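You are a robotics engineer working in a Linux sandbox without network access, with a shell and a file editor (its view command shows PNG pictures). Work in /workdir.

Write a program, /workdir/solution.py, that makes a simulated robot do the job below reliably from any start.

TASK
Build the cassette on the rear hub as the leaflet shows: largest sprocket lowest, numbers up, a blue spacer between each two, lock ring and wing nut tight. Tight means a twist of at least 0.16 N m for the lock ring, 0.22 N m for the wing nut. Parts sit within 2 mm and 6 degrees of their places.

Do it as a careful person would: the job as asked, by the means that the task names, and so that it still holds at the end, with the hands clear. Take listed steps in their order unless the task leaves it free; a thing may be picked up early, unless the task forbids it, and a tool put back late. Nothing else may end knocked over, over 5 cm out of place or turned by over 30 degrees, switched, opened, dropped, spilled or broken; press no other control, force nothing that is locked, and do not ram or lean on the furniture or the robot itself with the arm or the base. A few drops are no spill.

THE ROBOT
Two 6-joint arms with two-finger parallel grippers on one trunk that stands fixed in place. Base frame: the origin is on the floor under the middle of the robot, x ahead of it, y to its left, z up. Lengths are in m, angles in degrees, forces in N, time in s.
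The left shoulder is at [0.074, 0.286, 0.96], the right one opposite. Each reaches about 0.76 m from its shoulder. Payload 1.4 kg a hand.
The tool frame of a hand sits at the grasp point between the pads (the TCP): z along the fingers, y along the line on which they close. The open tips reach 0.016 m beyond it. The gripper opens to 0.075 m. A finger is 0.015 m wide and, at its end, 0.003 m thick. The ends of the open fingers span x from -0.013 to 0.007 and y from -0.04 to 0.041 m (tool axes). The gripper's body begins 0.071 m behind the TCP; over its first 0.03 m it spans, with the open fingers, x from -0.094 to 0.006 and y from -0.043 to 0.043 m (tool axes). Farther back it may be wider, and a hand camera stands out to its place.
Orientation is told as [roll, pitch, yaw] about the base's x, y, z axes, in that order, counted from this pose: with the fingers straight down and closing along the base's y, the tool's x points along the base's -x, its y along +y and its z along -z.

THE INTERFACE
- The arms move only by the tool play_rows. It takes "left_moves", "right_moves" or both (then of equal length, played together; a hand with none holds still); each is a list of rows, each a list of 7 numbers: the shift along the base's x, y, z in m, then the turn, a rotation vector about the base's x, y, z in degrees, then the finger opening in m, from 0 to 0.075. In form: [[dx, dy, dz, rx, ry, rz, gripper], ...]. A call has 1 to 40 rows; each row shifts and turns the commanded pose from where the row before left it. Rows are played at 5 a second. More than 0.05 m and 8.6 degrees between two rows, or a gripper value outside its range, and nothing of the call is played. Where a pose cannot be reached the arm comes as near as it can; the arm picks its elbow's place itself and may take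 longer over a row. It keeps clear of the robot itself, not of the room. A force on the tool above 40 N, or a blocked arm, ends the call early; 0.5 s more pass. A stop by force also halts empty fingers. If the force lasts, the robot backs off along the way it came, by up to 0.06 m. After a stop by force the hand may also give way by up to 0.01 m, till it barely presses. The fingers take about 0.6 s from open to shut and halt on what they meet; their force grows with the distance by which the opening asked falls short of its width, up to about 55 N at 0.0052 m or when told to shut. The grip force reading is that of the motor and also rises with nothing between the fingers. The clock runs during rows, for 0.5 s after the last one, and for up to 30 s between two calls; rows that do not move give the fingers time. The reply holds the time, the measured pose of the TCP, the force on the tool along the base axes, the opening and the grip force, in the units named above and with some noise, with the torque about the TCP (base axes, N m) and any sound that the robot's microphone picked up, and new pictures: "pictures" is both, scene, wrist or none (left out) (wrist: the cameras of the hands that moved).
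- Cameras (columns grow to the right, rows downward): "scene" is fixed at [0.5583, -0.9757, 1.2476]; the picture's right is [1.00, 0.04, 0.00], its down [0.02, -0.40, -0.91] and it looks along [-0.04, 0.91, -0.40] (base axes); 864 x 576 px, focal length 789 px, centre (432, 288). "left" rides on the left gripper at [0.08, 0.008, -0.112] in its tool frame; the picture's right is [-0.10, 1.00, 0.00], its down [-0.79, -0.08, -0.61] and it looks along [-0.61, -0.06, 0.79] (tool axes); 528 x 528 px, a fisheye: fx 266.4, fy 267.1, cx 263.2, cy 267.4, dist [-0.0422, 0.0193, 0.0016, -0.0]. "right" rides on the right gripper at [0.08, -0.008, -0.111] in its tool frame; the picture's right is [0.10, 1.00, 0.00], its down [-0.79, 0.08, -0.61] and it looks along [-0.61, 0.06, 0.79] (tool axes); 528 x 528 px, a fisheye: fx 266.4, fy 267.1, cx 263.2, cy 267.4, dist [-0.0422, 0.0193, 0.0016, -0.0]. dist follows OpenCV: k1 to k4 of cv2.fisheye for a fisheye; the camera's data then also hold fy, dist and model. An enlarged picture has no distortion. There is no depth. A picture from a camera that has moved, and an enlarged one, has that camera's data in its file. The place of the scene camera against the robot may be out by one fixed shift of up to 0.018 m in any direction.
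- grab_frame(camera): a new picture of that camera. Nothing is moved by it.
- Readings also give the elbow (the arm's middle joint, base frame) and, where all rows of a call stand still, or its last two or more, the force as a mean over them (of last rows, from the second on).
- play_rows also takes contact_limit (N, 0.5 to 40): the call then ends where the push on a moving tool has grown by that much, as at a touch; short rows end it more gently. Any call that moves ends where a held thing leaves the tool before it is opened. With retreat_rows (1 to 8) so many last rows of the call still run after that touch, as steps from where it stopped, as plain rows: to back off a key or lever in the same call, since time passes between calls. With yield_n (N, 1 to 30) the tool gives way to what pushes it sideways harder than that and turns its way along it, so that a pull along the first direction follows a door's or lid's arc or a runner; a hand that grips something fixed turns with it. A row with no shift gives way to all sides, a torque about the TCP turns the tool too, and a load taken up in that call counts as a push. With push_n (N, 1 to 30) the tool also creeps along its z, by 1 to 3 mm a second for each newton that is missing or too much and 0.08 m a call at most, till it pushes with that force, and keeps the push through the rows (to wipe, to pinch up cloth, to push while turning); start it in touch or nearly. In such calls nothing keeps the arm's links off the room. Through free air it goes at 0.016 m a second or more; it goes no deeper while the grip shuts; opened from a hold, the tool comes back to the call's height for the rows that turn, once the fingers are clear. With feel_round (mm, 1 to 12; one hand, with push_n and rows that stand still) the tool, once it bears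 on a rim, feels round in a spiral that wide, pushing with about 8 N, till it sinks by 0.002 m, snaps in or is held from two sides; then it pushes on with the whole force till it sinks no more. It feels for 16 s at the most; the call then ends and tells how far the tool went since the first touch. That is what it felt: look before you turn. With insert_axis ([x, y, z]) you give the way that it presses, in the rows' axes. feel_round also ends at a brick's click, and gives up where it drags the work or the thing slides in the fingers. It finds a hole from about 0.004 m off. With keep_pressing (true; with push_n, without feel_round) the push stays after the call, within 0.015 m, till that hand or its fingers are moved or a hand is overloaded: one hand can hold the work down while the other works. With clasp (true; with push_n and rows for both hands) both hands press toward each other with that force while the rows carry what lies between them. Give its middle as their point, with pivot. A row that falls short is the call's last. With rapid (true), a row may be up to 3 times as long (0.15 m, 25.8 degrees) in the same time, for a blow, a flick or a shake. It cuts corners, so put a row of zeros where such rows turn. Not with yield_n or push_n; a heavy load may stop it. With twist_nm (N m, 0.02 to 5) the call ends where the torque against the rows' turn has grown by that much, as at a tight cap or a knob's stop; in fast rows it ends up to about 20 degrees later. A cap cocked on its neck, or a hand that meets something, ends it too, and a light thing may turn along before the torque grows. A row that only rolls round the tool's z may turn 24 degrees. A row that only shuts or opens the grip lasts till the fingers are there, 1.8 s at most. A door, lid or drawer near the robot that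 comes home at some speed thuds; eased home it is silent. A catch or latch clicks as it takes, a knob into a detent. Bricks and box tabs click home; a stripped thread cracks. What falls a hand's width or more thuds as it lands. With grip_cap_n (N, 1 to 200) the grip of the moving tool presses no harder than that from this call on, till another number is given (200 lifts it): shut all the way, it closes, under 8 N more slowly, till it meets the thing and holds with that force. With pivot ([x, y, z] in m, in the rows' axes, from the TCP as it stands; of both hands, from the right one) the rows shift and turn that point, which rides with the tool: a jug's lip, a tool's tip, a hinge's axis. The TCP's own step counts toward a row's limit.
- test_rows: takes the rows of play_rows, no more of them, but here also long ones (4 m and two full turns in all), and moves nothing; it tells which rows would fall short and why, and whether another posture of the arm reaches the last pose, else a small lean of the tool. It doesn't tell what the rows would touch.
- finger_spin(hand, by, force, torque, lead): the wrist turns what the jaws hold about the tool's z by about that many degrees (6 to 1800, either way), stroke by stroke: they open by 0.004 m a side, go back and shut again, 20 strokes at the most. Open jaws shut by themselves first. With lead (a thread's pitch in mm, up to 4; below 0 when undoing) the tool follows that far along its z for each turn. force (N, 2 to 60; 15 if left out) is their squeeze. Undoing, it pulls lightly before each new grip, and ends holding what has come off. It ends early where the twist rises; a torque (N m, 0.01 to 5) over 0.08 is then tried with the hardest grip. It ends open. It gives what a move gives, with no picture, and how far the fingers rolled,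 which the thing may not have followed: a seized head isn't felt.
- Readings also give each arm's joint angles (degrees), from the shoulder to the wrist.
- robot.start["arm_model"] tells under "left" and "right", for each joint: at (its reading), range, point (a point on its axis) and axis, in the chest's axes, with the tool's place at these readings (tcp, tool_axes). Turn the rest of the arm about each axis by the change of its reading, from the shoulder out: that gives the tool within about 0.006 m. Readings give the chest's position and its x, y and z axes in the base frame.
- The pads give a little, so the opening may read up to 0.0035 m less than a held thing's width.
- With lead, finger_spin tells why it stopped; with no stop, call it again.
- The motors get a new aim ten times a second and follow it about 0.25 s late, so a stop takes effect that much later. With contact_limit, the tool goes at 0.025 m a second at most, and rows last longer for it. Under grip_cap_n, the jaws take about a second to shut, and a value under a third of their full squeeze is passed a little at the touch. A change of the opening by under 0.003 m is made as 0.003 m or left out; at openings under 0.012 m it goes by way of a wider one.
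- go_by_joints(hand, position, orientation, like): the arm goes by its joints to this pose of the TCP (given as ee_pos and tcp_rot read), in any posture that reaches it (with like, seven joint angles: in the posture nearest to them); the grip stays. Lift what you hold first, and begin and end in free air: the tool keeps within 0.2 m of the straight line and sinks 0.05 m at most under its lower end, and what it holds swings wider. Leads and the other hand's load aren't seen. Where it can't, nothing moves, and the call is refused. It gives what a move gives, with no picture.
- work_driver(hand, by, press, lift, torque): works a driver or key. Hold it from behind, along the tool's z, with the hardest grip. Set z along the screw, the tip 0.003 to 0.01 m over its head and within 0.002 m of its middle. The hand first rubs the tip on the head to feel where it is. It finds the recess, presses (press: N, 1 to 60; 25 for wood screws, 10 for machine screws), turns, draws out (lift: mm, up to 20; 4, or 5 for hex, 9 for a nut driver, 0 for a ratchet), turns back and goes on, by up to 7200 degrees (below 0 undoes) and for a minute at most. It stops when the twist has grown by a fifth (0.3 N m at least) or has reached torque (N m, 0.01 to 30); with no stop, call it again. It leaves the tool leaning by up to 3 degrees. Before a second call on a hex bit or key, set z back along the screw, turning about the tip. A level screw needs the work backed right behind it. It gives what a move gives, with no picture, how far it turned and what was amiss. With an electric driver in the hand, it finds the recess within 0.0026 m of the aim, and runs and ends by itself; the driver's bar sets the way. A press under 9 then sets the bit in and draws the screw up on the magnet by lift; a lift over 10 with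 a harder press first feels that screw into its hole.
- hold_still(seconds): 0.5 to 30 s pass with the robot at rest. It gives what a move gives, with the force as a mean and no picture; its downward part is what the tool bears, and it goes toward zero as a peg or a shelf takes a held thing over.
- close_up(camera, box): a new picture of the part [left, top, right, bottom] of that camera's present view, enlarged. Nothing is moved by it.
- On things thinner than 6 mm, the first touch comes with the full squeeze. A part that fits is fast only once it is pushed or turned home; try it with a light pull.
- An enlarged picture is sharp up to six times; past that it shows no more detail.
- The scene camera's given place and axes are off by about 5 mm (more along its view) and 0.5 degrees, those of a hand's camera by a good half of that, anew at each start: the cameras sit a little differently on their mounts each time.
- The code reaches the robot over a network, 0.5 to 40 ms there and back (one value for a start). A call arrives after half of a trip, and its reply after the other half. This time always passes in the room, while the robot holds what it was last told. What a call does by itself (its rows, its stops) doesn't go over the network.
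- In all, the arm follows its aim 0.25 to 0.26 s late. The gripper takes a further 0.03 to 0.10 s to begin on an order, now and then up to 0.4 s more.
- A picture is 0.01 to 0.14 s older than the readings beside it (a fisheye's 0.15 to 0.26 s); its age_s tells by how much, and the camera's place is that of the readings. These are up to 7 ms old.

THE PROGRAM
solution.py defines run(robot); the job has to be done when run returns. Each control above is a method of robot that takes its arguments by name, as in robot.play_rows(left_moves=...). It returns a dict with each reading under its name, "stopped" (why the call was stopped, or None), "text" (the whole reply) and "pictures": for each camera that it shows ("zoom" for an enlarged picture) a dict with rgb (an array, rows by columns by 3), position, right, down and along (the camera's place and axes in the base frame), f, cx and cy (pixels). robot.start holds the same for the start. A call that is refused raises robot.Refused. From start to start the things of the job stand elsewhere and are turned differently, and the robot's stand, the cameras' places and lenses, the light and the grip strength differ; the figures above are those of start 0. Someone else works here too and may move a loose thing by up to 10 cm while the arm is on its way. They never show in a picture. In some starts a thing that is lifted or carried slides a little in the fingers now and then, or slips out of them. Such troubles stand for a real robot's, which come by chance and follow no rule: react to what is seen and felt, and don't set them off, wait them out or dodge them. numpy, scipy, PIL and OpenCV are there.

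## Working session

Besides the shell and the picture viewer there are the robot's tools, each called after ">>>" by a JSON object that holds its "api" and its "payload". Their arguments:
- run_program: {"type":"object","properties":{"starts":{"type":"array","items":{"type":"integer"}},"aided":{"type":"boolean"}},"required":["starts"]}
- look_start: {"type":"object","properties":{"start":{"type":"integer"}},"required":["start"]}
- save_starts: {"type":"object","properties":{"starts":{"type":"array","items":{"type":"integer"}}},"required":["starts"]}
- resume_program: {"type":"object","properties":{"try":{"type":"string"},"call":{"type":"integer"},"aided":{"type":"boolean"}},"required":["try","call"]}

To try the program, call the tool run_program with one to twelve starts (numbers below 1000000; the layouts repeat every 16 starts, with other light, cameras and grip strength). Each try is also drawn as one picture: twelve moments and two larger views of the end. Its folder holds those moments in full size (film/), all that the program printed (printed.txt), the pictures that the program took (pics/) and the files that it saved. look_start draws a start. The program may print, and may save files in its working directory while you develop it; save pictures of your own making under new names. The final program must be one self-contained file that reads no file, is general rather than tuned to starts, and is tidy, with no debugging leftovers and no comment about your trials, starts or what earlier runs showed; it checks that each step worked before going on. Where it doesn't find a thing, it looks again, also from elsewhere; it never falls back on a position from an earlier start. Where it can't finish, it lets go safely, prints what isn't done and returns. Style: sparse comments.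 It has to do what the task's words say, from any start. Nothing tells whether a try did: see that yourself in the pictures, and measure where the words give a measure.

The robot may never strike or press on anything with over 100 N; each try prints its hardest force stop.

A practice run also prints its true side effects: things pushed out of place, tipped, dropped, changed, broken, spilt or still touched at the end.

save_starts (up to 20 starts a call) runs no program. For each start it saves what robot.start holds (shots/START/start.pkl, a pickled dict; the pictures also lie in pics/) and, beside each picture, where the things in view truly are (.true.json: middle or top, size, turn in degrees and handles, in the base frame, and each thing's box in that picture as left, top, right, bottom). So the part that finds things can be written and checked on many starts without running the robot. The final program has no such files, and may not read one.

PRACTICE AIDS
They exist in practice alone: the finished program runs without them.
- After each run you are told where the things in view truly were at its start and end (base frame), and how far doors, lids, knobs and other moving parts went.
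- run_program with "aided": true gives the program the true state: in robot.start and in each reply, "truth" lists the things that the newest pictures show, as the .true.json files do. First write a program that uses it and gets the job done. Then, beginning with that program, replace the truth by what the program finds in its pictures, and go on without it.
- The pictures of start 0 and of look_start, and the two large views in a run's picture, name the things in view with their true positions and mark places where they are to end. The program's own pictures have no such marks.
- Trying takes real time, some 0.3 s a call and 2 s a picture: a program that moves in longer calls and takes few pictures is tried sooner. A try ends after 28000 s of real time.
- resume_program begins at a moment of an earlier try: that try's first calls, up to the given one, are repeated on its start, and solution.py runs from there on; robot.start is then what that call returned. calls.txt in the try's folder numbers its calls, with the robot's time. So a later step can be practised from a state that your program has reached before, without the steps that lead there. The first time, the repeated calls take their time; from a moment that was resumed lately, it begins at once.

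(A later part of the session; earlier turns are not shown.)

```bash
cd /workdir && ls && wc -l src/* && cat sm.py && cat lg.sh mk.sh ed.py
```

```text
cal0.py
cal1.py
dev.py
devhead.py
ed.py
exp
geo0.py
kin.py
lg.sh
lib0.py
mk.sh
mont.py
pics
runs
shots
show.py
sm.py
solution.py
src
start0
t1.py
t10.py
t2.py
t3.py
t4.py
t5.py
t6.py
t7.py
t8.py
t9.py
vis0.py
  157 src/a_kin.py
  334 src/b_vision.py
  204 src/c_parts.py
  174 src/d_arm.py
   77 src/e_room.py
  149 src/f_bench.py
   90 src/g_hold.py
  205 src/h_job.py
  107 src/i_fit.py
   91 src/j_wide.py
   81 src/k_screw.py
  121 src/m_build.py
 1790 total
# compact summary of a run's log: python3 sm.py run [from-regex] [to-regex]
import sys,re
L=open('/workdir/runs/%s/log.txt'%sys.argv[1]).read().split('\n'); out=[]; on=len(sys.argv)<3
def nums(s): return [float(x) for x in re.findall(r'-?\d+\.?\d*',s)]
for l in L:
    if not on and re.search(sys.argv[2],l): on=True
    elif on and len(sys.argv)>3 and re.search(sys.argv[3],l): break
    if not on: continue
    m=re.match(r'\[p(\d+) ([\d.]+)s\]\s*(.*)',l)
    if not m:
        if re.match(r'\S',l): out.append('\n'+l[:150])
        continue
    k,t,s=m.groups(); w=s.split()[0] if s else ''; n=nums(s)
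    if w=='=====': out.append('\np%s %ds %s |'%(k,float(t),s[6:].replace('slant 0','')))
    elif w=='at': out.append('(%.1f %.1f %.1f%s)'%(*n[:3],' t%d'%((n[4]**2+n[5]**2)**.5) if n[4]**2+n[5]**2>9 else ''))
    elif w=='eye' and n[0]<.5: out.append('eye?%.2f'%n[0])
    elif w=='MISS': out.append('MISS')
    elif w=='SEAT': n=nums(s[s.index('['):]); out.append('SEAT p%s(%.1f %.1f %.1f t%d)'%(k,*n[:3],(n[4]**2+n[5]**2)**.5))
    elif w=='thread': out.append('z%.1f'%n[3]+('?%.2f'%n[0] if n[0]<.55 else ''))
    elif w=='twist': out.append('%d/%d%s'%(n[0],n[1],'!' if 'stopped' in s else ''))
    elif w=='held' and (n[0]<.5 or n[5]**2+n[6]**2>25): out.append('held p%s %.2f t%d'%(k,n[0],(n[5]**2+n[6]**2)**.5))
    elif w=='site' and n[0]<.45: out.append('site?p%s %.2f'%(k,n[0]))
    elif w in('TROUBLE','NOT','STROKES','SOUND','Traceback','RESULT','TRUTH') or w=='STOPPED' and 'torque' not in s: out.append('<p%s %s>'%(k,s[:90]))
print(' '.join(out))
#!/bin/sh
# lg.sh run [grep -v pattern]
grep -v -E '^\s+(\^|~|File|[a-z_.]+\(|raise)' runs/$1/log.txt | grep -v -E "${2:-zzzz}" | sed -E 's/ +/ /g; s/\[ /[/g; s/ \]/]/g' | cut -c1-${W:-190}
#!/bin/sh
# mk.sh exp.py [checkpoint files] : build an experiment solution
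cd /workdir; cat src/[a-x]_*.py devhead.py "$1" > solution.py; shift
for f in "$@"; do echo "CK.append('$(base64 -w0 $f)')" >> solution.py; done
python3 -c "import ast;ast.parse(open('solution.py').read())"
def sub(p,a,b):
    p='/workdir/src/'+p; s=open(p).read(); assert s.count(a)==1,(p,a,s.count(a)); open(p,'w').write(s.replace(a,b))
def span(p,a,z,b):
    p='/workdir/src/'+p; s=open(p).read(); i=s.index(a); j=s.index(z,i) if z else len(s); open(p,'w').write(s[:i]+b+s[j:])
```

```bash
cd /workdir && cat src/c_parts.py src/d_arm.py
```

```text
# ---------------------------------------------------------------- the parts

TOOTH = (0, 0.08, 0.16, 0.24, 0.32, 0.425, 0.5), (-3.85, -3.7, -3.25, -2.35, -0.7, 2.1, 2.25)
SPLINE = 40.0
Thread = collections.namedtuple("Thread", "start pitch tight")


def notched(count, width, radius, notch):
    """Radii of a circle with evenly spread notches, the first on the x axis."""
    return np.where(abs(radius * sin(wrap(ANGLES, 360 / count))) < width / 2, notch, radius)


def oblong(length, width):
    return 0.5 / np.maximum(abs(cos(ANGLES)) / length, abs(sin(ANGLES)) / width)


def blueness(rgb):
    return np.log((2 * rgb[..., 2] + 16) / (rgb[..., 0] + rgb[..., 1] + 16))


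class Part:
    """Its frame lies in the middle of its underside.

    seat: its height on the hub (mm), from the top of the freehub. mouth: the height at which it begins to go on.
    period: the turn after which its outline repeats, 0 if it is round.
    stand: how far over the table it is laid out (mm).
    """

    likely = 0.36

    def __init__(self, name, bodies, seat, period=0.0, stand=21.0, colour=None, mouth=0.0, thread=None):
        self.name, self.shape, self.seat, self.period = name, Shape(bodies), seat * MM, period
        self.radius, self.height, self.stand, self.colour = bodies[0].radius, bodies[0].high, stand * MM, colour
        self.outline, self.repeat, self.mouth, self.thread = self.shape, period, mouth * MM, thread
        self.pose, self.disturbed, self.raised = None, False, self.height < 5 * MM
        rim = heading(np.arange(0, 360, 30)) * self.radius
        self.hull = np.vstack([rim, rim + Z * self.height] + [b.points for b in bodies if isinstance(b, Block)])
        self.middle = Z * self.hull[:, 2].max() / 2
        self.face = heading(np.arange(0, 360, 15)) * (bodies[0].bore.radius.max() + 1.4 * MM) + Z * self.height

    def turned(self, pose, doubt=180.0, apart=1.4 * MM):
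        """The pose in each turn that needs trying when its own is known to within so many degrees."""
        half = min(doubt, self.period / 2)
        count = int(np.radians(half) * self.shape.radius / apart + 0.5)
        return [pose @ flat(0 * Z, k * half / (count + 0.5)) for k in range(-count, count + 1)]

    def either_way_up(self, pose):
        return [pose]

    def nearest(self, pose, other):
        """Of the turns that leave it as it is, the one nearest to another pose."""
        off = (pose.inv @ other).yaw
        return pose @ flat(0 * Z, off - wrap(off, self.repeat) if self.repeat else off)

    def spots(self, view, point, count):
        """Where it may lie round a point of an overhead view: (match, guesses)."""
        guesses = self.turned(flat(point), apart=2.5 * MM)
        return [(match, self.turned(pose)) for match, pose in search(view, self.outline, guesses, 0.075, count=count)
                if match > self.likely and self.has_colour(view, pose)]

    def stands_out(self, view, pose):
        """Whether it has its look as it lies on the bench."""
        return self.has_colour(view, pose)

    def has_colour(self, view, pose):
        if self.colour is None:
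            return True
        rgb = sample(view.rgb, view.project(pose @ self.face)[None])[0].astype(float)
        return np.mean(self.colour(*rgb.T)) > 0.5

    def find(self, views, guesses, radius, tilt, others=()):
        """Its fit, when nothing sure is known of its turn."""
        return locate(views, self.outline, guesses, radius, (tilt, tilt, 8 if self.period else 0.01), others)


class Sprocket(Part):
    likely = 0.24

    def __init__(self, teeth, seat):
        pitch = 360 / teeth
        circle = 6.35 / sin(pitch / 2)
        rim = circle + np.interp(abs(wrap(ANGLES, pitch)) / pitch, *TOOTH)
        holes = [((circle - 13.25) * heading(a), 4.2) for a in range(10, 360, 40) if teeth > 20]
        super().__init__(f"{teeth}-tooth sprocket", [Prism(0, 1.8, rim, notched(9, 4.4, 17.6, 16.3), holes)], seat, pitch)
        self.teeth, self.outline, self.repeat = teeth, Shape([Prism(0, 1.8, rim)]), 360 / np.gcd(teeth, 9)

    def find(self, views, guesses, radius, tilt, others=()):
        """Fits the teeth, then tries each of them for the one at which the splines begin."""
        pose = super().find(views, guesses, radius, tilt, others).pose
        turns = [pose @ flat(0 * Z, k * self.period) for k in range(self.teeth // np.gcd(self.teeth, 9))]
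        pose = max(turns, key=lambda turn: agreement(views[0], self.shape, turn, others))
        return Fit(views, self.shape, pose, [2 * MM] * 3 + [tilt, tilt, 2], others, spans=(3, 2))


class Tall(Part):
    """A part that may have fallen over. tone: 1 if it is bluer than the wood, -1 if yellower."""

    def __init__(self, name, bodies, seat, period, stand, tone, mouth, thread=None):
        super().__init__(name, bodies, seat, period, stand, mouth=mouth, thread=thread)
        self.tone = tone

    def either_way_up(self, pose):
        return [pose] if self.period else [pose, pose @ Pose(self.height * Z, rot(180 * X))]

    def postures(self, point):
        middle = Pose(-self.middle)
        tips = [(45, 0), (68, 0), (90, 0), (90, 17), (90, -17), (112, 0)] if self.period else [(90, 0)]
        return self.turned(flat(point) @ middle, apart=2.5 * MM) + [
            flat(point, yaw) @ Pose(R=rot(X * tip) @ rot(Z * roll)) @ middle
            for tip, roll in tips for yaw in range(0, 360 if self.period else 180, 15)]

    def spots(self, view, point, count):
        tone = blueness(cv2.GaussianBlur(view.smooth, (0, 0), 1))
        wood = tone[(view.smooth[..., 0] > view.smooth[..., 1]) & (tone < -0.25)]
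        odd = (tone - np.median(np.r_[wood, 0])) * self.tone > 0.22
        odd = cv2.morphologyEx(odd.astype(np.uint8), cv2.MORPH_OPEN, np.ones((4, 4)))
        _, _, boxes, middles = cv2.connectedComponentsWithStats(cv2.dilate(odd, np.ones((5, 5))))
        size, found = view.pixel_size(point), []
        for box, middle in zip(boxes[1:], middles[1:]):
            off = (middle - view.project(point)) * [size, -size]
            fill = box[4] * size ** 2 / (self.shape.radius * 2 * self.hull[:, 2].max())
            if abs(off).max() < 0.075 and 0.25 < fill < 2 and box[2:4].max() * size < 2 * self.shape.radius + 0.025:
                found.append((0.2 - abs(off).max(), self.postures(point + np.r_[off, 0.01])))
        return found

    def stands_out(self, view, pose):
        inside = pose @ (np.vstack([0.7 * self.radius * RING + Z * self.height * share for share in (0.3, 0.7)]))
        around = pose @ self.middle + (self.shape.radius + 0.01) * heading(np.arange(0, 360, 15))
        inside, around = (np.median(blueness(sample(view.smooth, view.project(p)[None]))) for p in (inside, around))
        return (inside - around) * self.tone > 0.2

    def find(self, views, guesses, radius, tilt, others=()):
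        slack = (12, 12, 12 if self.period else 0.01)
        return locate(views, self.shape, guesses, radius, slack, others, tries=6)


def all_parts():
    parts = [Part("spoke guard", [Prism(0, 2, 68.5, 17.6)], -38)]
    for k, teeth in enumerate((32, 28, 24, 21, 18, 16, 14, 12)):
        if k:
            parts.append(Part("spacer", [Prism(0, 3, 21.0, 17.6, step=0.7, bevel=0.5)], 4.73 * k - 38.95, stand=23,
                              colour=lambda r, g, b: b > 0.95 * r))
        parts.append(Sprocket(teeth, 4.73 * k - 36))
    ring = [Prism(0, 8.9, 20.2 + 0.42 * cos(30 * ANGLES), 10.45, step=0.7), Prism(-4.2, 0, 14.0, 10.45, levels=(0,))]
    wing = zip((7.7, 20.85, 22.35, 24.6, 24, 21.8, 16.65, 14.7, 7.7), (2.1, 8.8, 10.65, 19.6, 21.7, 22.9, 22.95, 22, 11.3))
    wing = np.array([(r, y, z) for r, z in wing for y in (-1.76, 1.76)])
    nut = [Prism(0, 12, 9.3, 5.5, step=0.5, bevel=0.2), Block(wing), Block(wing * [-1, 1, 1])]
    return parts + [
        Part("lock ring", ring, 1.3, 12, stand=13, colour=lambda r, g, b: r - g > 2 * (g - b) + 15, mouth=5.5,
             thread=Thread(5.5 * MM, 1.05 * MM, 0.16)),
        Tall("sleeve", [Prism(0, 25.6, 8.4, 5.5, step=0.5, bevel=0.25)], -8.5, 0, stand=3, tone=-1, mouth=28.5),
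        Part("washer", [Prism(0, 2, 10.9, 5.45, step=0.5, bevel=0.3)], 17, stand=22, mouth=28.5),
        Tall("wing nut", nut, 19, 180, stand=9, tone=1, mouth=28.5, thread=Thread(25.2 * MM, 1.0 * MM, 0.22))]


AXLE_TOP, HUB_HEIGHT = 0.0285, 0.15
AXLE = [Prism(-8, 26.2, 4.93, levels=()), Prism(26.2, 28.5, 4.05, step=0.4, levels=(1,))]
FREEHUB = [Prism(-38, -1.5, notched(9, 5.7, 17.4, 15.0), step=0.7), Prism(-38, -12, 16.0, levels=(0,)),
           Prism(-12, 0, 16.0, 13.6, levels=(1,), bevel=0.45)]
SPOKES = [(24.5 * heading(a), 1.25) for a in np.arange(16) * 22.5]
FLANGE = [Prism(-43.6, -38, 21.03), Prism(-46.9, -43.6, 29.05, holes=SPOKES)]
BARREL = [Prism(-98, -46.8, 17.0, levels=()), Prism(-130, -101.3, 19.0, levels=())]
FOOT = Prism(-150, -130, oblong(130, 100), step=3, levels=(1,), bevel=0.5)
HUB = Shape([*AXLE, *FREEHUB, *FLANGE, Prism(-101.3, -98, 29.05, holes=SPOKES), FOOT], BARREL)
HEAD = np.vstack([0.02 * RING - 0.03 * Z, AXLE_TOP * Z])
RIBS = Shape(FREEHUB[:1], [*AXLE, *FREEHUB[1:], *FLANGE])


def green_feet(view, point):
    """Green oblongs in an overhead view that may be the hub's foot: (misfit, pose of the hub)."""
    red, green, blue = view.smooth.transpose(2, 0, 1)
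    mask = ((green > 1.12 * red + 2) & (green > blue)).astype(np.uint8)
    size, found = view.pixel_size(point), []
    for outline in cv2.findContours(mask, cv2.RETR_EXTERNAL, cv2.CHAIN_APPROX_SIMPLE)[0]:
        middle, sides, angle = cv2.minAreaRect(outline)
        misfit = norm(np.sort(sides) * size - [0.10, 0.13])
        if misfit < 0.05:
            at = point + np.r_[(middle - view.project(point)) * [size, -size], -FOOT.high]
            found.append((misfit, flat(at, -angle)))
    return found


# ---------------------------------------------------------------- the hand, in tool axes

TIP = [(4.5, 0, 16), (-5, 0, 16), (4.5, 2.9, 16), (-5, 2.9, 16), (5, 0, -4), (-21.5, 0, -4), (5, 7.3, -4), (-21.5, 4, -4)]
ROOT = [(5, 0, -3), (-20, 0, -3), (5, 7.2, -3), (-20, 4, -3), (6, 0, -66), (-74, 0, -66), (6, 25, -66), (-74, 10, -66)]
TIPS, ROOTS = ({s: Block(np.array(corners) * [1, s, 1], 0.3) for s in (1, -1)} for corners in (TIP, ROOT))
PALM = [Block(itertools.product((-94, 6), (-43, 43), (-101, -60)), 3),
        Block([(-44 + 32 * cos(a), 32 * sin(a), z) for a in range(0, 360, 45) for z in (-200, -101)], 3)]
CAMERA = [Block(itertools.product((76, 100), (-14, 14), (-136, -109)), 3),
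          Block(itertools.product((-12, 76), (-5, 5), (-130, -120)), 3)]
CORNER = np.array([6.8, 0.0, 16.2]) * MM


def hand_shape(width):
    tips, roots = ([Placed(blocks[s], Pose(Y * s * width / 2)) for s in (1, -1)] for blocks in (TIPS, ROOTS))
    return Shape(tips, roots + PALM)


def hand_points(width):
    fingers = [blocks[s].points + Y * s * width / 2 for blocks in (TIPS, ROOTS) for s in (1, -1)]
    return np.vstack(fingers + [block.points for block in PALM + CAMERA])


# ---------------------------------------------------------------- an arm and its camera

OPEN = 0.075


def between(a, b, t):
    return Pose(a.p + t * (b.p - a.p), rot(t * rotvec(b.R @ a.R.T)) @ a.R)


def step(a, b):
    return np.r_[b.p - a.p, rotvec(b.R @ a.R.T)]


class Arm:
    """Poses are those of the TCP, their axes corrected by how far the wrist stands from its readings."""

    def __init__(self, robot, name):
        start = robot.start
        self.robot, self.name, self.lens = robot, name, start["pictures"][name]
        self.base = start["chest position"] + np.array([0.06, 0.3 * SIDE[name], 0]) @ start["chest axes"]
        self.offset, self.tilt_info, self.tilt_sum = np.zeros(6), np.zeros((3, 3)), np.zeros(3)
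        self.note(start)
        self.opening, self.still, self.aim, self.load = min(self.width, OPEN), True, self.read, np.zeros((0, 3))
        self.mount = self.given_mount = self.read.inv @ camera_pose(self.lens)
        self.mount_score = 0.3

    def note(self, reply):
        roll, pitch, yaw = reply[self.name + "_tcp_rot"]
        self.read = Pose(reply[self.name + "_ee_pos"], rot(Z * yaw) @ rot(Y * pitch) @ rot(X * roll) @ DOWN)
        self.width, self.stopped, self.text = reply[self.name + "_width"], reply["stopped"], reply["text"]
        self.force, self.torque = (np.array(reply[f"{self.name}_wrist_{k}"]) for k in ("force", "torque"))

    def joints(self, pose):
        return inverse(self.base, pose)[0]

    def corrected(self, pose, sign=1):
        q = self.joints(pose)
        return Pose(pose.p, forward(self.base, q + sign * self.offset)[0].R @ forward(self.base, q)[0].R.T @ pose.R)

    @property
    def pose(self):
        return self.corrected(self.read)

    @property
    def target(self):
        """Where it was last sent: where it would be if nothing held it back."""
        return self.corrected(self.aim)

    def play(self, rows, **options):
        rows, self.still = [[*map(float, row), float(self.opening)] for row in rows], False
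        for k in range(0, len(rows), 40):
            try:
                self.note(self.robot.play_rows(**{self.name + "_moves": rows[k:k + 40]}, **options))
            except self.robot.Refused as refusal:
                self.stopped = str(refusal)
            if self.stopped:
                self.aim = self.read
                if "twist_nm" not in options and "grip_cap_n" not in options:
                    raise Failed(self.stopped)
                return False
        return True

    def follow(self, path, pace=1.0, **options):
        """Goes along close-lying poses, gently at both ends."""
        path = [self.aim] + [self.corrected(pose, -1) for pose in path]
        self.aim = path[-1]
        steps = np.array([step(a, b) for a, b in zip(path, path[1:])])
        cost = np.maximum(np.linalg.norm(steps[:, :3], axis=1) / 0.032, np.linalg.norm(steps[:, 3:], axis=1) / 5.5)
        run = np.r_[0, np.cumsum(cost / pace + 1e-9)]
        t = np.linspace(0, 1, int(np.ceil(run[-1])) + 1)
        at = np.interp(run[-1] * (t - 0.4 * sin(360 * t) / (2 * np.pi)), run, np.arange(len(path)))
        poses = [between(path[int(k)], path[min(int(k) + 1, len(path) - 1)], k % 1) for k in at]
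        return self.play([step(a, b) for a, b in zip(poses, poses[1:])], **options)

    def glide(self, goal, pace=0.5, **options):
        return self.follow([goal], pace, **options)

    def trace(self, path, **options):
        """Takes one row for each pose."""
        path = [self.aim] + [self.corrected(pose, -1) for pose in path]
        self.aim = path[-1]
        return self.play([step(a, b) for a, b in zip(path, path[1:])], **options)

    def rest_aim(self):
        if norm(self.read.p - self.aim.p) > 8 * MM:
            self.rest()
            self.aim = self.read

    def rest(self):
        for _ in range(4):
            if self.still:
                return
            before = self.read
            self.play(np.zeros((1, 6)))
            self.still = norm(self.read.p - before.p) < 0.25 * MM

    def settle(self, goal, across=1.5 * MM, along=2.0 * MM, tries=5):
        """Makes up for sag; each try begins with a small hop, which frees the joints."""
        if norm(goal.p - self.target.p) > 5 * MM or norm(step(self.target, goal)[3:]) > 3:
            self.glide(goal)
        self.aim = self.corrected(goal, -1)
        q = self.joints(self.aim)
        hop = self.joints(self.aim.shifted(5 * MM * Z)) - q
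        hop = np.where(abs(hop) < 0.6, np.copysign([0.3, 0.3, 0.6, 0.6, 0.6, 0.6], hop), hop)
        path = [forward(self.base, q + share * hop)[0] for share in (0, 1, 1, 0.6, 0.3, 0.1, 0, 0)]
        rows = np.array([step(a, b) for a, b in zip(path, path[1:])])
        added, high = np.zeros(6), np.inf
        for k in range(tries + 1):
            miss = step(self.read, self.aim)
            if norm(miss[:2]) < across and abs(miss[2]) < along and norm(miss[3:]) < 0.8:
                return True
            if norm(miss[:3]) > 0.03 or norm(miss[3:]) > 8:
                raise Failed(f"the {self.name} arm is held up")
            if k > 1 and -miss[2] > max(3.5 * MM, 0.75 * high):  # it stands on something
                self.play([-added / 2] * 2)
                break
            if k < tries:
                high, miss = -miss[2], miss * (0.6 if k else 0.9)
                added += miss
                self.play(rows + np.eye(len(rows))[:, :1] * miss)
                log('      settle', k, step(self.read, self.aim) * [1000, 1000, 1000, 1, 1, 1])
        return False

    def grip(self, opening, force=200):
        self.opening = float(np.clip(opening, 0, OPEN))
        for _ in range(2):
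            if self.play(np.zeros((2, 6)), grip_cap_n=force):
                return

    def release(self, opening):
        self.grip(opening)
        self.load = np.zeros((0, 3))

    def view(self, picture):
        self.read = camera_pose(picture) @ self.given_mount.inv
        return View(picture, self.pose @ self.mount)

    def close_up(self, points, margin):
        """An enlarged picture of these points with a margin round them."""
        self.rest()
        wide, points = View(self.lens, self.pose @ self.mount), np.atleast_2d(points)
        px, middle = wide.project(points), (points.min(0) + points.max(0)) / 2
        half = max(44, np.ptp(px, axis=0).max() / 2 + margin / wide.pixel_size(middle))
        half = int(np.clip(half * (unit(middle - wide.pose.p) @ wide.pose.R[:, 2]), 25, 130))
        middle = np.clip(np.rint((px.min(0) + px.max(0)) / 2), half, np.array(wide.rgb.shape[1::-1]) - half)
        box = [int(v) for v in (*(middle - half), *(middle + half))]
        return self.view(self.robot.close_up(camera=self.name, box=box)["pictures"]["zoom"])

    def blind(self):
        """What its hand hides."""
        return hand_shape(self.width), self.pose

    def calibrate(self):
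        """Finds out from the fingertips how the camera sits on the hand."""
        self.grip(0.04)
        view = self.close_up(self.pose @ np.array([[0.005, 0.024, 0.008], [0.005, -0.024, 0.008]]), 0.01)
        shape, pose = self.blind()
        start = search(view, shape, [pose], 0.009)[0][1]
        fit = Fit([view], shape, pose, [0.005] * 3 + [0.02] * 3, spans=(5, 3, 2, 2), start=start)
        if fit.score > self.mount_score:
            self.mount, self.mount_score = fit.pose.inv @ view.pose, fit.score
        self.grip(OPEN)

    def learn_tilt(self, thing, doubt):
        """Takes a thing seen from the present pose as level, to within so many degrees."""
        q, pose = self.joints(self.pose), self.pose
        axes = np.array([rotvec(forward(self.base, q + d)[0].R @ pose.R.T) for d in np.eye(6)[3:]]).T[:2]
        turn = rotvec(swing(thing.R[:, 2], Z))[:2] + axes @ self.offset[3:]
        self.tilt_info = 0.85 * self.tilt_info + axes.T @ axes / doubt ** 2
        self.tilt_sum = 0.85 * self.tilt_sum + axes.T @ turn / doubt ** 2
        self.offset[3:] = np.linalg.solve(self.tilt_info + np.eye(3) / 2.0 ** 2, self.tilt_sum)
        return self.pose @ pose.inv @ thing
```

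```bash
cd /workdir && cat src/f_bench.py src/g_hold.py
```

```text
# ---------------------------------------------------------------- the bench and what is on it

TABLE, STANDS = 0.74, 0.021
CELL, GOOD = 0.25, 0.5
CELLS = [np.array([x, y, TABLE + STANDS]) for y in (0.42, 0.17, -0.08, -0.33) for x in (0.31, 0.56)]


class Bench:
    def __init__(self, robot):
        self.arms = {name: Arm(robot, name) for name in HANDS}
        self.parts, self.built, self.stands, self.loose = all_parts(), [], [], []
        self.hub = self.post = self.hub_by_readings = None

    @property
    def table(self):
        return TABLE if self.hub is None else self.hub.p[2] - HUB_HEIGHT

    def stack(self):
        """The hub with what is on it."""
        bodies = [Placed(body, self.hub.inv @ part.pose) for part in self.built[-4:] for body in part.shape.bodies]
        lowest = [Placed(part.shape.bodies[0], self.hub.inv @ part.pose) for part in self.built[:-4][:1]]
        return Shape([*AXLE, *FREEHUB, *bodies, *([] if lowest else FLANGE)], BARREL + lowest)

    def room(self, arm, without=None, alone=False):
        balls = np.zeros((0, 4)) if alone else balls_of(self.arms[OTHER[arm.name]])
        if self.hub is None:
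            return Room(TABLE + HUB_HEIGHT + AXLE_TOP + 0.01, [], balls)
        x, y, z = self.hub.p
        posts = self.stands + [(x, y, r * MM, z + low * MM, z + high * MM) for r, low, high in
                               ((5, 0, 28), (17.5, -38, 0), (30, -130, -38), (82, -150, -130))]
        for points in [p.pose @ p.hull for p in self.parts if p.pose is not None and p is not without] + self.loose:
            middle = points.mean(0)
            posts.append((*middle[:2], np.hypot(*(points - middle)[:, :2].T).max(), points[:, 2].min(), points[:, 2].max()))
        return Room(self.table, posts, balls)

    def go(self, arm, goal):
        """Moves through free air; the other arm makes way if it has to."""
        arm.rest_aim()
        way = self.room(arm).route(arm, goal)
        if way is None:
            self.park(self.arms[OTHER[arm.name]])
            way = self.room(arm).route(arm, goal) or self.room(arm).route(arm, goal, 0.008)
        if way is None:
            raise Failed(f"the {arm.name} arm has no clear way")
        arm.follow(way)

    def park(self, arm):
        bearing = 35 * SIDE[arm.name]
        goal = Pose(arm.base + 0.28 * heading(bearing) + 0.08 * Z, attitude(bearing, 15))
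        arm.rest_aim()
        way = self.room(arm).route(arm, goal) or self.room(arm).route(arm, goal, 0.005)
        if way is None:
            raise Failed(f"the {arm.name} arm cannot make way")
        arm.follow(way)

    def look_down_on(self, point, again=0):
        arm = min(self.arms.values(), key=lambda arm: norm(point - arm.base))
        room = self.room(arm, alone=True)
        for pose in lookouts(arm, point, [0.38], range(70 - 10 * again, 30, -5), [(0, 25, -25)[again % 3]], [12]):
            spare, gap = room.fits(arm, pose, OPEN)
            if spare > 6 and gap > 0.025:
                self.go(arm, pose)
                return arm
        return None

    def taken(self, part, pose):
        return any(norm((other.pose @ other.middle - pose @ part.middle)[:2]) < other.radius + part.radius / 2 + 5 * MM
                   for other in self.parts if other.pose is not None and other not in self.built)

    def scan(self, cell, wanted, again):
        """Looks over a cell for the wanted parts; gives the places where the hub may stand."""
        arm = self.look_down_on(cell, again)
        if arm is None:
            return []
        if arm.mount_score < 0.55:
            arm.calibrate()
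        kinds, spots, feet, seen = [part.name for part in self.parts], [], [], []
        for dx, dy in itertools.product((-CELL / 4, CELL / 4), repeat=2):
            point = np.array([cell[0] + dx, cell[1] + dy, self.table])
            view = overhead(arm.close_up(point + 0.02 * Z + 0.125 * RING, 0), point + 0.015 * Z, 0.15)
            feet += green_feet(view, point + 0.015 * Z)
            for part in {part.name: part for part in wanted}.values():
                for stand in [part.stand] + [3 * MM] * (again > 0 and part.stand > 10 * MM):
                    spots += [(*spot, part) for spot in part.spots(view, point + stand * Z, kinds.count(part.name))]
        missed, read, pose = [], arm.read, arm.pose
        for _, guesses, kind in sorted(spots, key=lambda spot: -spot[0]):
            part, at = next((p for p in wanted if p.name == kind.name and p.pose is None), None), guesses[0] @ kind.middle
            if part is None or self.taken(part, guesses[0]) or any(k is kind and norm(p - at) < 0.015 for k, p in missed):
                continue
            view = arm.close_up(at, part.shape.radius + 0.018)
            fit = part.find([view], guesses, 0.018, 3, [arm.blind()])
            if fit.score > GOOD and part.stands_out(view, fit.pose):
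                part.pose = fit.pose
                seen.append((part, arm.pose.inv @ fit.pose))
            else:
                missed.append((kind, at))
        for part, held in seen:
            if part.height < 5 * MM and part.pose.tilt < 6:
                arm.learn_tilt(arm.pose @ held, 0.04 / part.radius)
        for part, held in seen:
            part.pose = arm.pose @ held
        return [(misfit, arm.corrected(read) @ pose.inv @ foot) for misfit, foot in feet]

    def survey(self, near=None):
        """Finds the hub and each part whose place is not known, going over the bench up to three times."""
        for again in range(3):
            feet = []
            for cell in CELLS if near is None else sorted(CELLS, key=lambda cell: norm(cell - near)):
                wanted = [part for part in self.parts if part.pose is None]
                if wanted or self.hub is None and not any(misfit < 0.012 for misfit, _ in feet):
                    feet += self.scan(cell, wanted, again)
            for _, guess in sorted(feet, key=lambda foot: foot[0])[:4]:
                if self.hub is None:
                    self.find_hub(guess)
            lost = [part.name for part in self.parts if part.pose is None] + ["hub"] * (self.hub is None)
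            if not lost:
                return
        raise Failed("cannot find the " + ", ".join(lost))

    def choose_post(self, point):
        """A pose from which the left camera sees all of a hub whose top is at this point."""
        eye = self.arms["left"]
        room = self.room(eye, alone=True)
        for pose in lookouts(eye, point - 0.04 * Z, (0.3, 0.34, 0.38), (45, 40, 35), (-20, 0, 25), [12]):
            spare, gap = room.fits(eye, pose, OPEN)
            if spare > 6 and gap > 0.015:
                return pose
        return None

    def hub_views(self, hub):
        eye = self.arms["left"]
        return [eye.close_up(hub @ np.array([[0, 0, AXLE_TOP], [0, 0, -0.045]]), 0.03),
                eye.close_up(hub @ (0.08 * RING + FOOT.high * Z), 0.01)]

    def find_hub(self, guess):
        eye, post = self.arms["left"], self.choose_post(guess.p)
        if post is None:
            return
        self.go(eye, post)
        views, blind = self.hub_views(guess), [eye.blind()]
        turns = [guess.turned(Z * (quarter + turn)) for quarter in (0, 90) for turn in range(-9, 10, 3)]
        foot = locate(views[1:], Shape([FOOT], BARREL), turns, 0.03, (1, 1, 3), blind, tries=5).pose
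        fits = [locate(views, HUB, [foot @ flat(0 * Z, a)], 0.008, (3, 3, 2), blind) for a in (0, 180)]
        fit = max(fits, key=lambda fit: fit.score + 2 * agreement(views[0], RIBS, fit.pose, blind))
        if fit.score > 0.4:
            self.post, self.hub_by_readings = eye.aim, eye.read @ eye.pose.inv @ fit.pose
            self.hub = eye.learn_tilt(fit.pose, 0.3)


# ---------------------------------------------------------------- ways to hold a part

TIP_WIDTH, PAD = 11.8 * MM, np.array([0.5, 0, 11.5]) * MM


class Hold:
    """tool: the tool's pose in the part's frame. width: of what lies between the pads.

    under: how far the fingers reach below the part.
    """

    def __init__(self, tool, width, force=25, clear=7 * MM, under=None):
        self.tool, self.width, self.force, self.opening = tool, width, force, min(OPEN, width + 2 * clear)
        self.under, self.by_faces = under or -(tool @ CORNER)[2], under is not None


def leaning(turn, lean, at, depth):
    """A tool pose with a level closing line, whose pads pass through a point and reach so deep under it."""
    slope = max(sin(lean) / cos(lean), 1e-3)
    back = depth * slope
    front = min(depth / slope, TIP_WIDTH / cos(lean) - back)
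    R = attitude(turn, lean)
    return Pose(at - heading(turn) * (front - back) / 2 - depth * Z - R @ CORNER, R)


def is_wide(part):
    return part.radius > OPEN / 2


def cross_hold(part, turn, lean, dip=0.0):
    """Across the part, from above; dip is how far the fingertips may reach below it."""
    width, R = 2 * part.radius, attitude(turn, lean)
    if part.name == "sleeve":
        return Hold(Pose(19 * MM * Z - R @ PAD, R), width)
    if part.name == "wing nut":
        height, width = (18.5 * MM, 2 * part.shape.radius) if turn % 180 else (9 * MM, width)
        return Hold(Pose(height * Z - R @ PAD, R), width, 200)
    if part.name == "lock ring":
        return Hold(leaning(turn, lean, 6 * MM * Z, 3.5 * MM), width - 1.5 * MM)
    return Hold(leaning(turn, lean, MM * Z, MM + dip), width * (cos(10) if isinstance(part, Sprocket) else 1))


def bore_hold(part, side, lean, dip):
    """With the right-hand finger in the bore and the other one at the rim."""
    inner, outer = (16.2 * MM, part.radius * cos(10)) if isinstance(part, Sprocket) else (17.6 * MM, part.radius)
    return Hold(leaning(side - 90, lean, heading(side) * (inner + outer) / 2 + MM * Z, MM + dip), outer - inner, 25, 5 * MM)


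def face_hold(part, turn):
    """By the two faces, from the side."""
    depth = min(0.022, part.radius - 0.025)
    at = Z * part.height / 2 - heading(turn) * (part.radius - depth + CORNER[2])
    return Hold(Pose(at, attitude(turn, 90, 90)), part.height, 200, 5.5 * MM, 12 * MM)


def tips_hold(part, pose, turn, lean):
    """By the wing tips; where the nut lies on its side, with both fingertips down on the bench."""
    hold = cross_hold(part, turn, lean)
    if pose.tilt > 60:
        tool, axis = pose @ hold.tool, pose.R[:, 2]
        tool = tool.turned(axis * wrap(atan(-tool.R[2, 1], np.cross(axis, tool.R[:, 1])[2]), 180), pose.p)
        gap = (tool @ (np.array(TIP) * MM))[:, 2].min() - (pose @ part.hull)[:, 2].min()
        hold.tool = pose.inv @ tool @ Pose(Z * gap / max(-tool.R[2, 2], 0.5))
    return hold


def holds_from_above(part, pose, lean, dip):
    if part.name == "wing nut":
        return [tips_hold(part, pose, turn, lean) for turn in (90, 270)]
    if is_wide(part):
        return [bore_hold(part, side, lean, dip) for side in range(0, 360, 20)]
    if isinstance(part, Sprocket):
        return [cross_hold(part, turn, lean, dip) for turn in range(10, 360, 20)]
    return [cross_hold(part, turn, lean, dip) for turn in range(0, 360, 10)]


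def strain(arm, pose):
    q, spare = inverse(arm.base, pose)
    return max(0, 18 - spare) * 2 + 0.15 * abs(q[4]) + 0.04 * abs(q[5]) if spare > 5 else np.inf


def easiest(arm, room, choices):
    """Of (poses, opening, label), the clear one that strains the arm least: (strain, label)."""
    rated = [(max(strain(arm, pose) for pose in choice[0]), choice) for choice in choices]
    for cost, (poses, opening, label) in sorted(rated, key=lambda r: r[0]):
        if cost < np.inf and all(room.fits(arm, pose, opening)[1] > 2 * MM for pose in poses):
            return cost, label
    return np.inf, None
```

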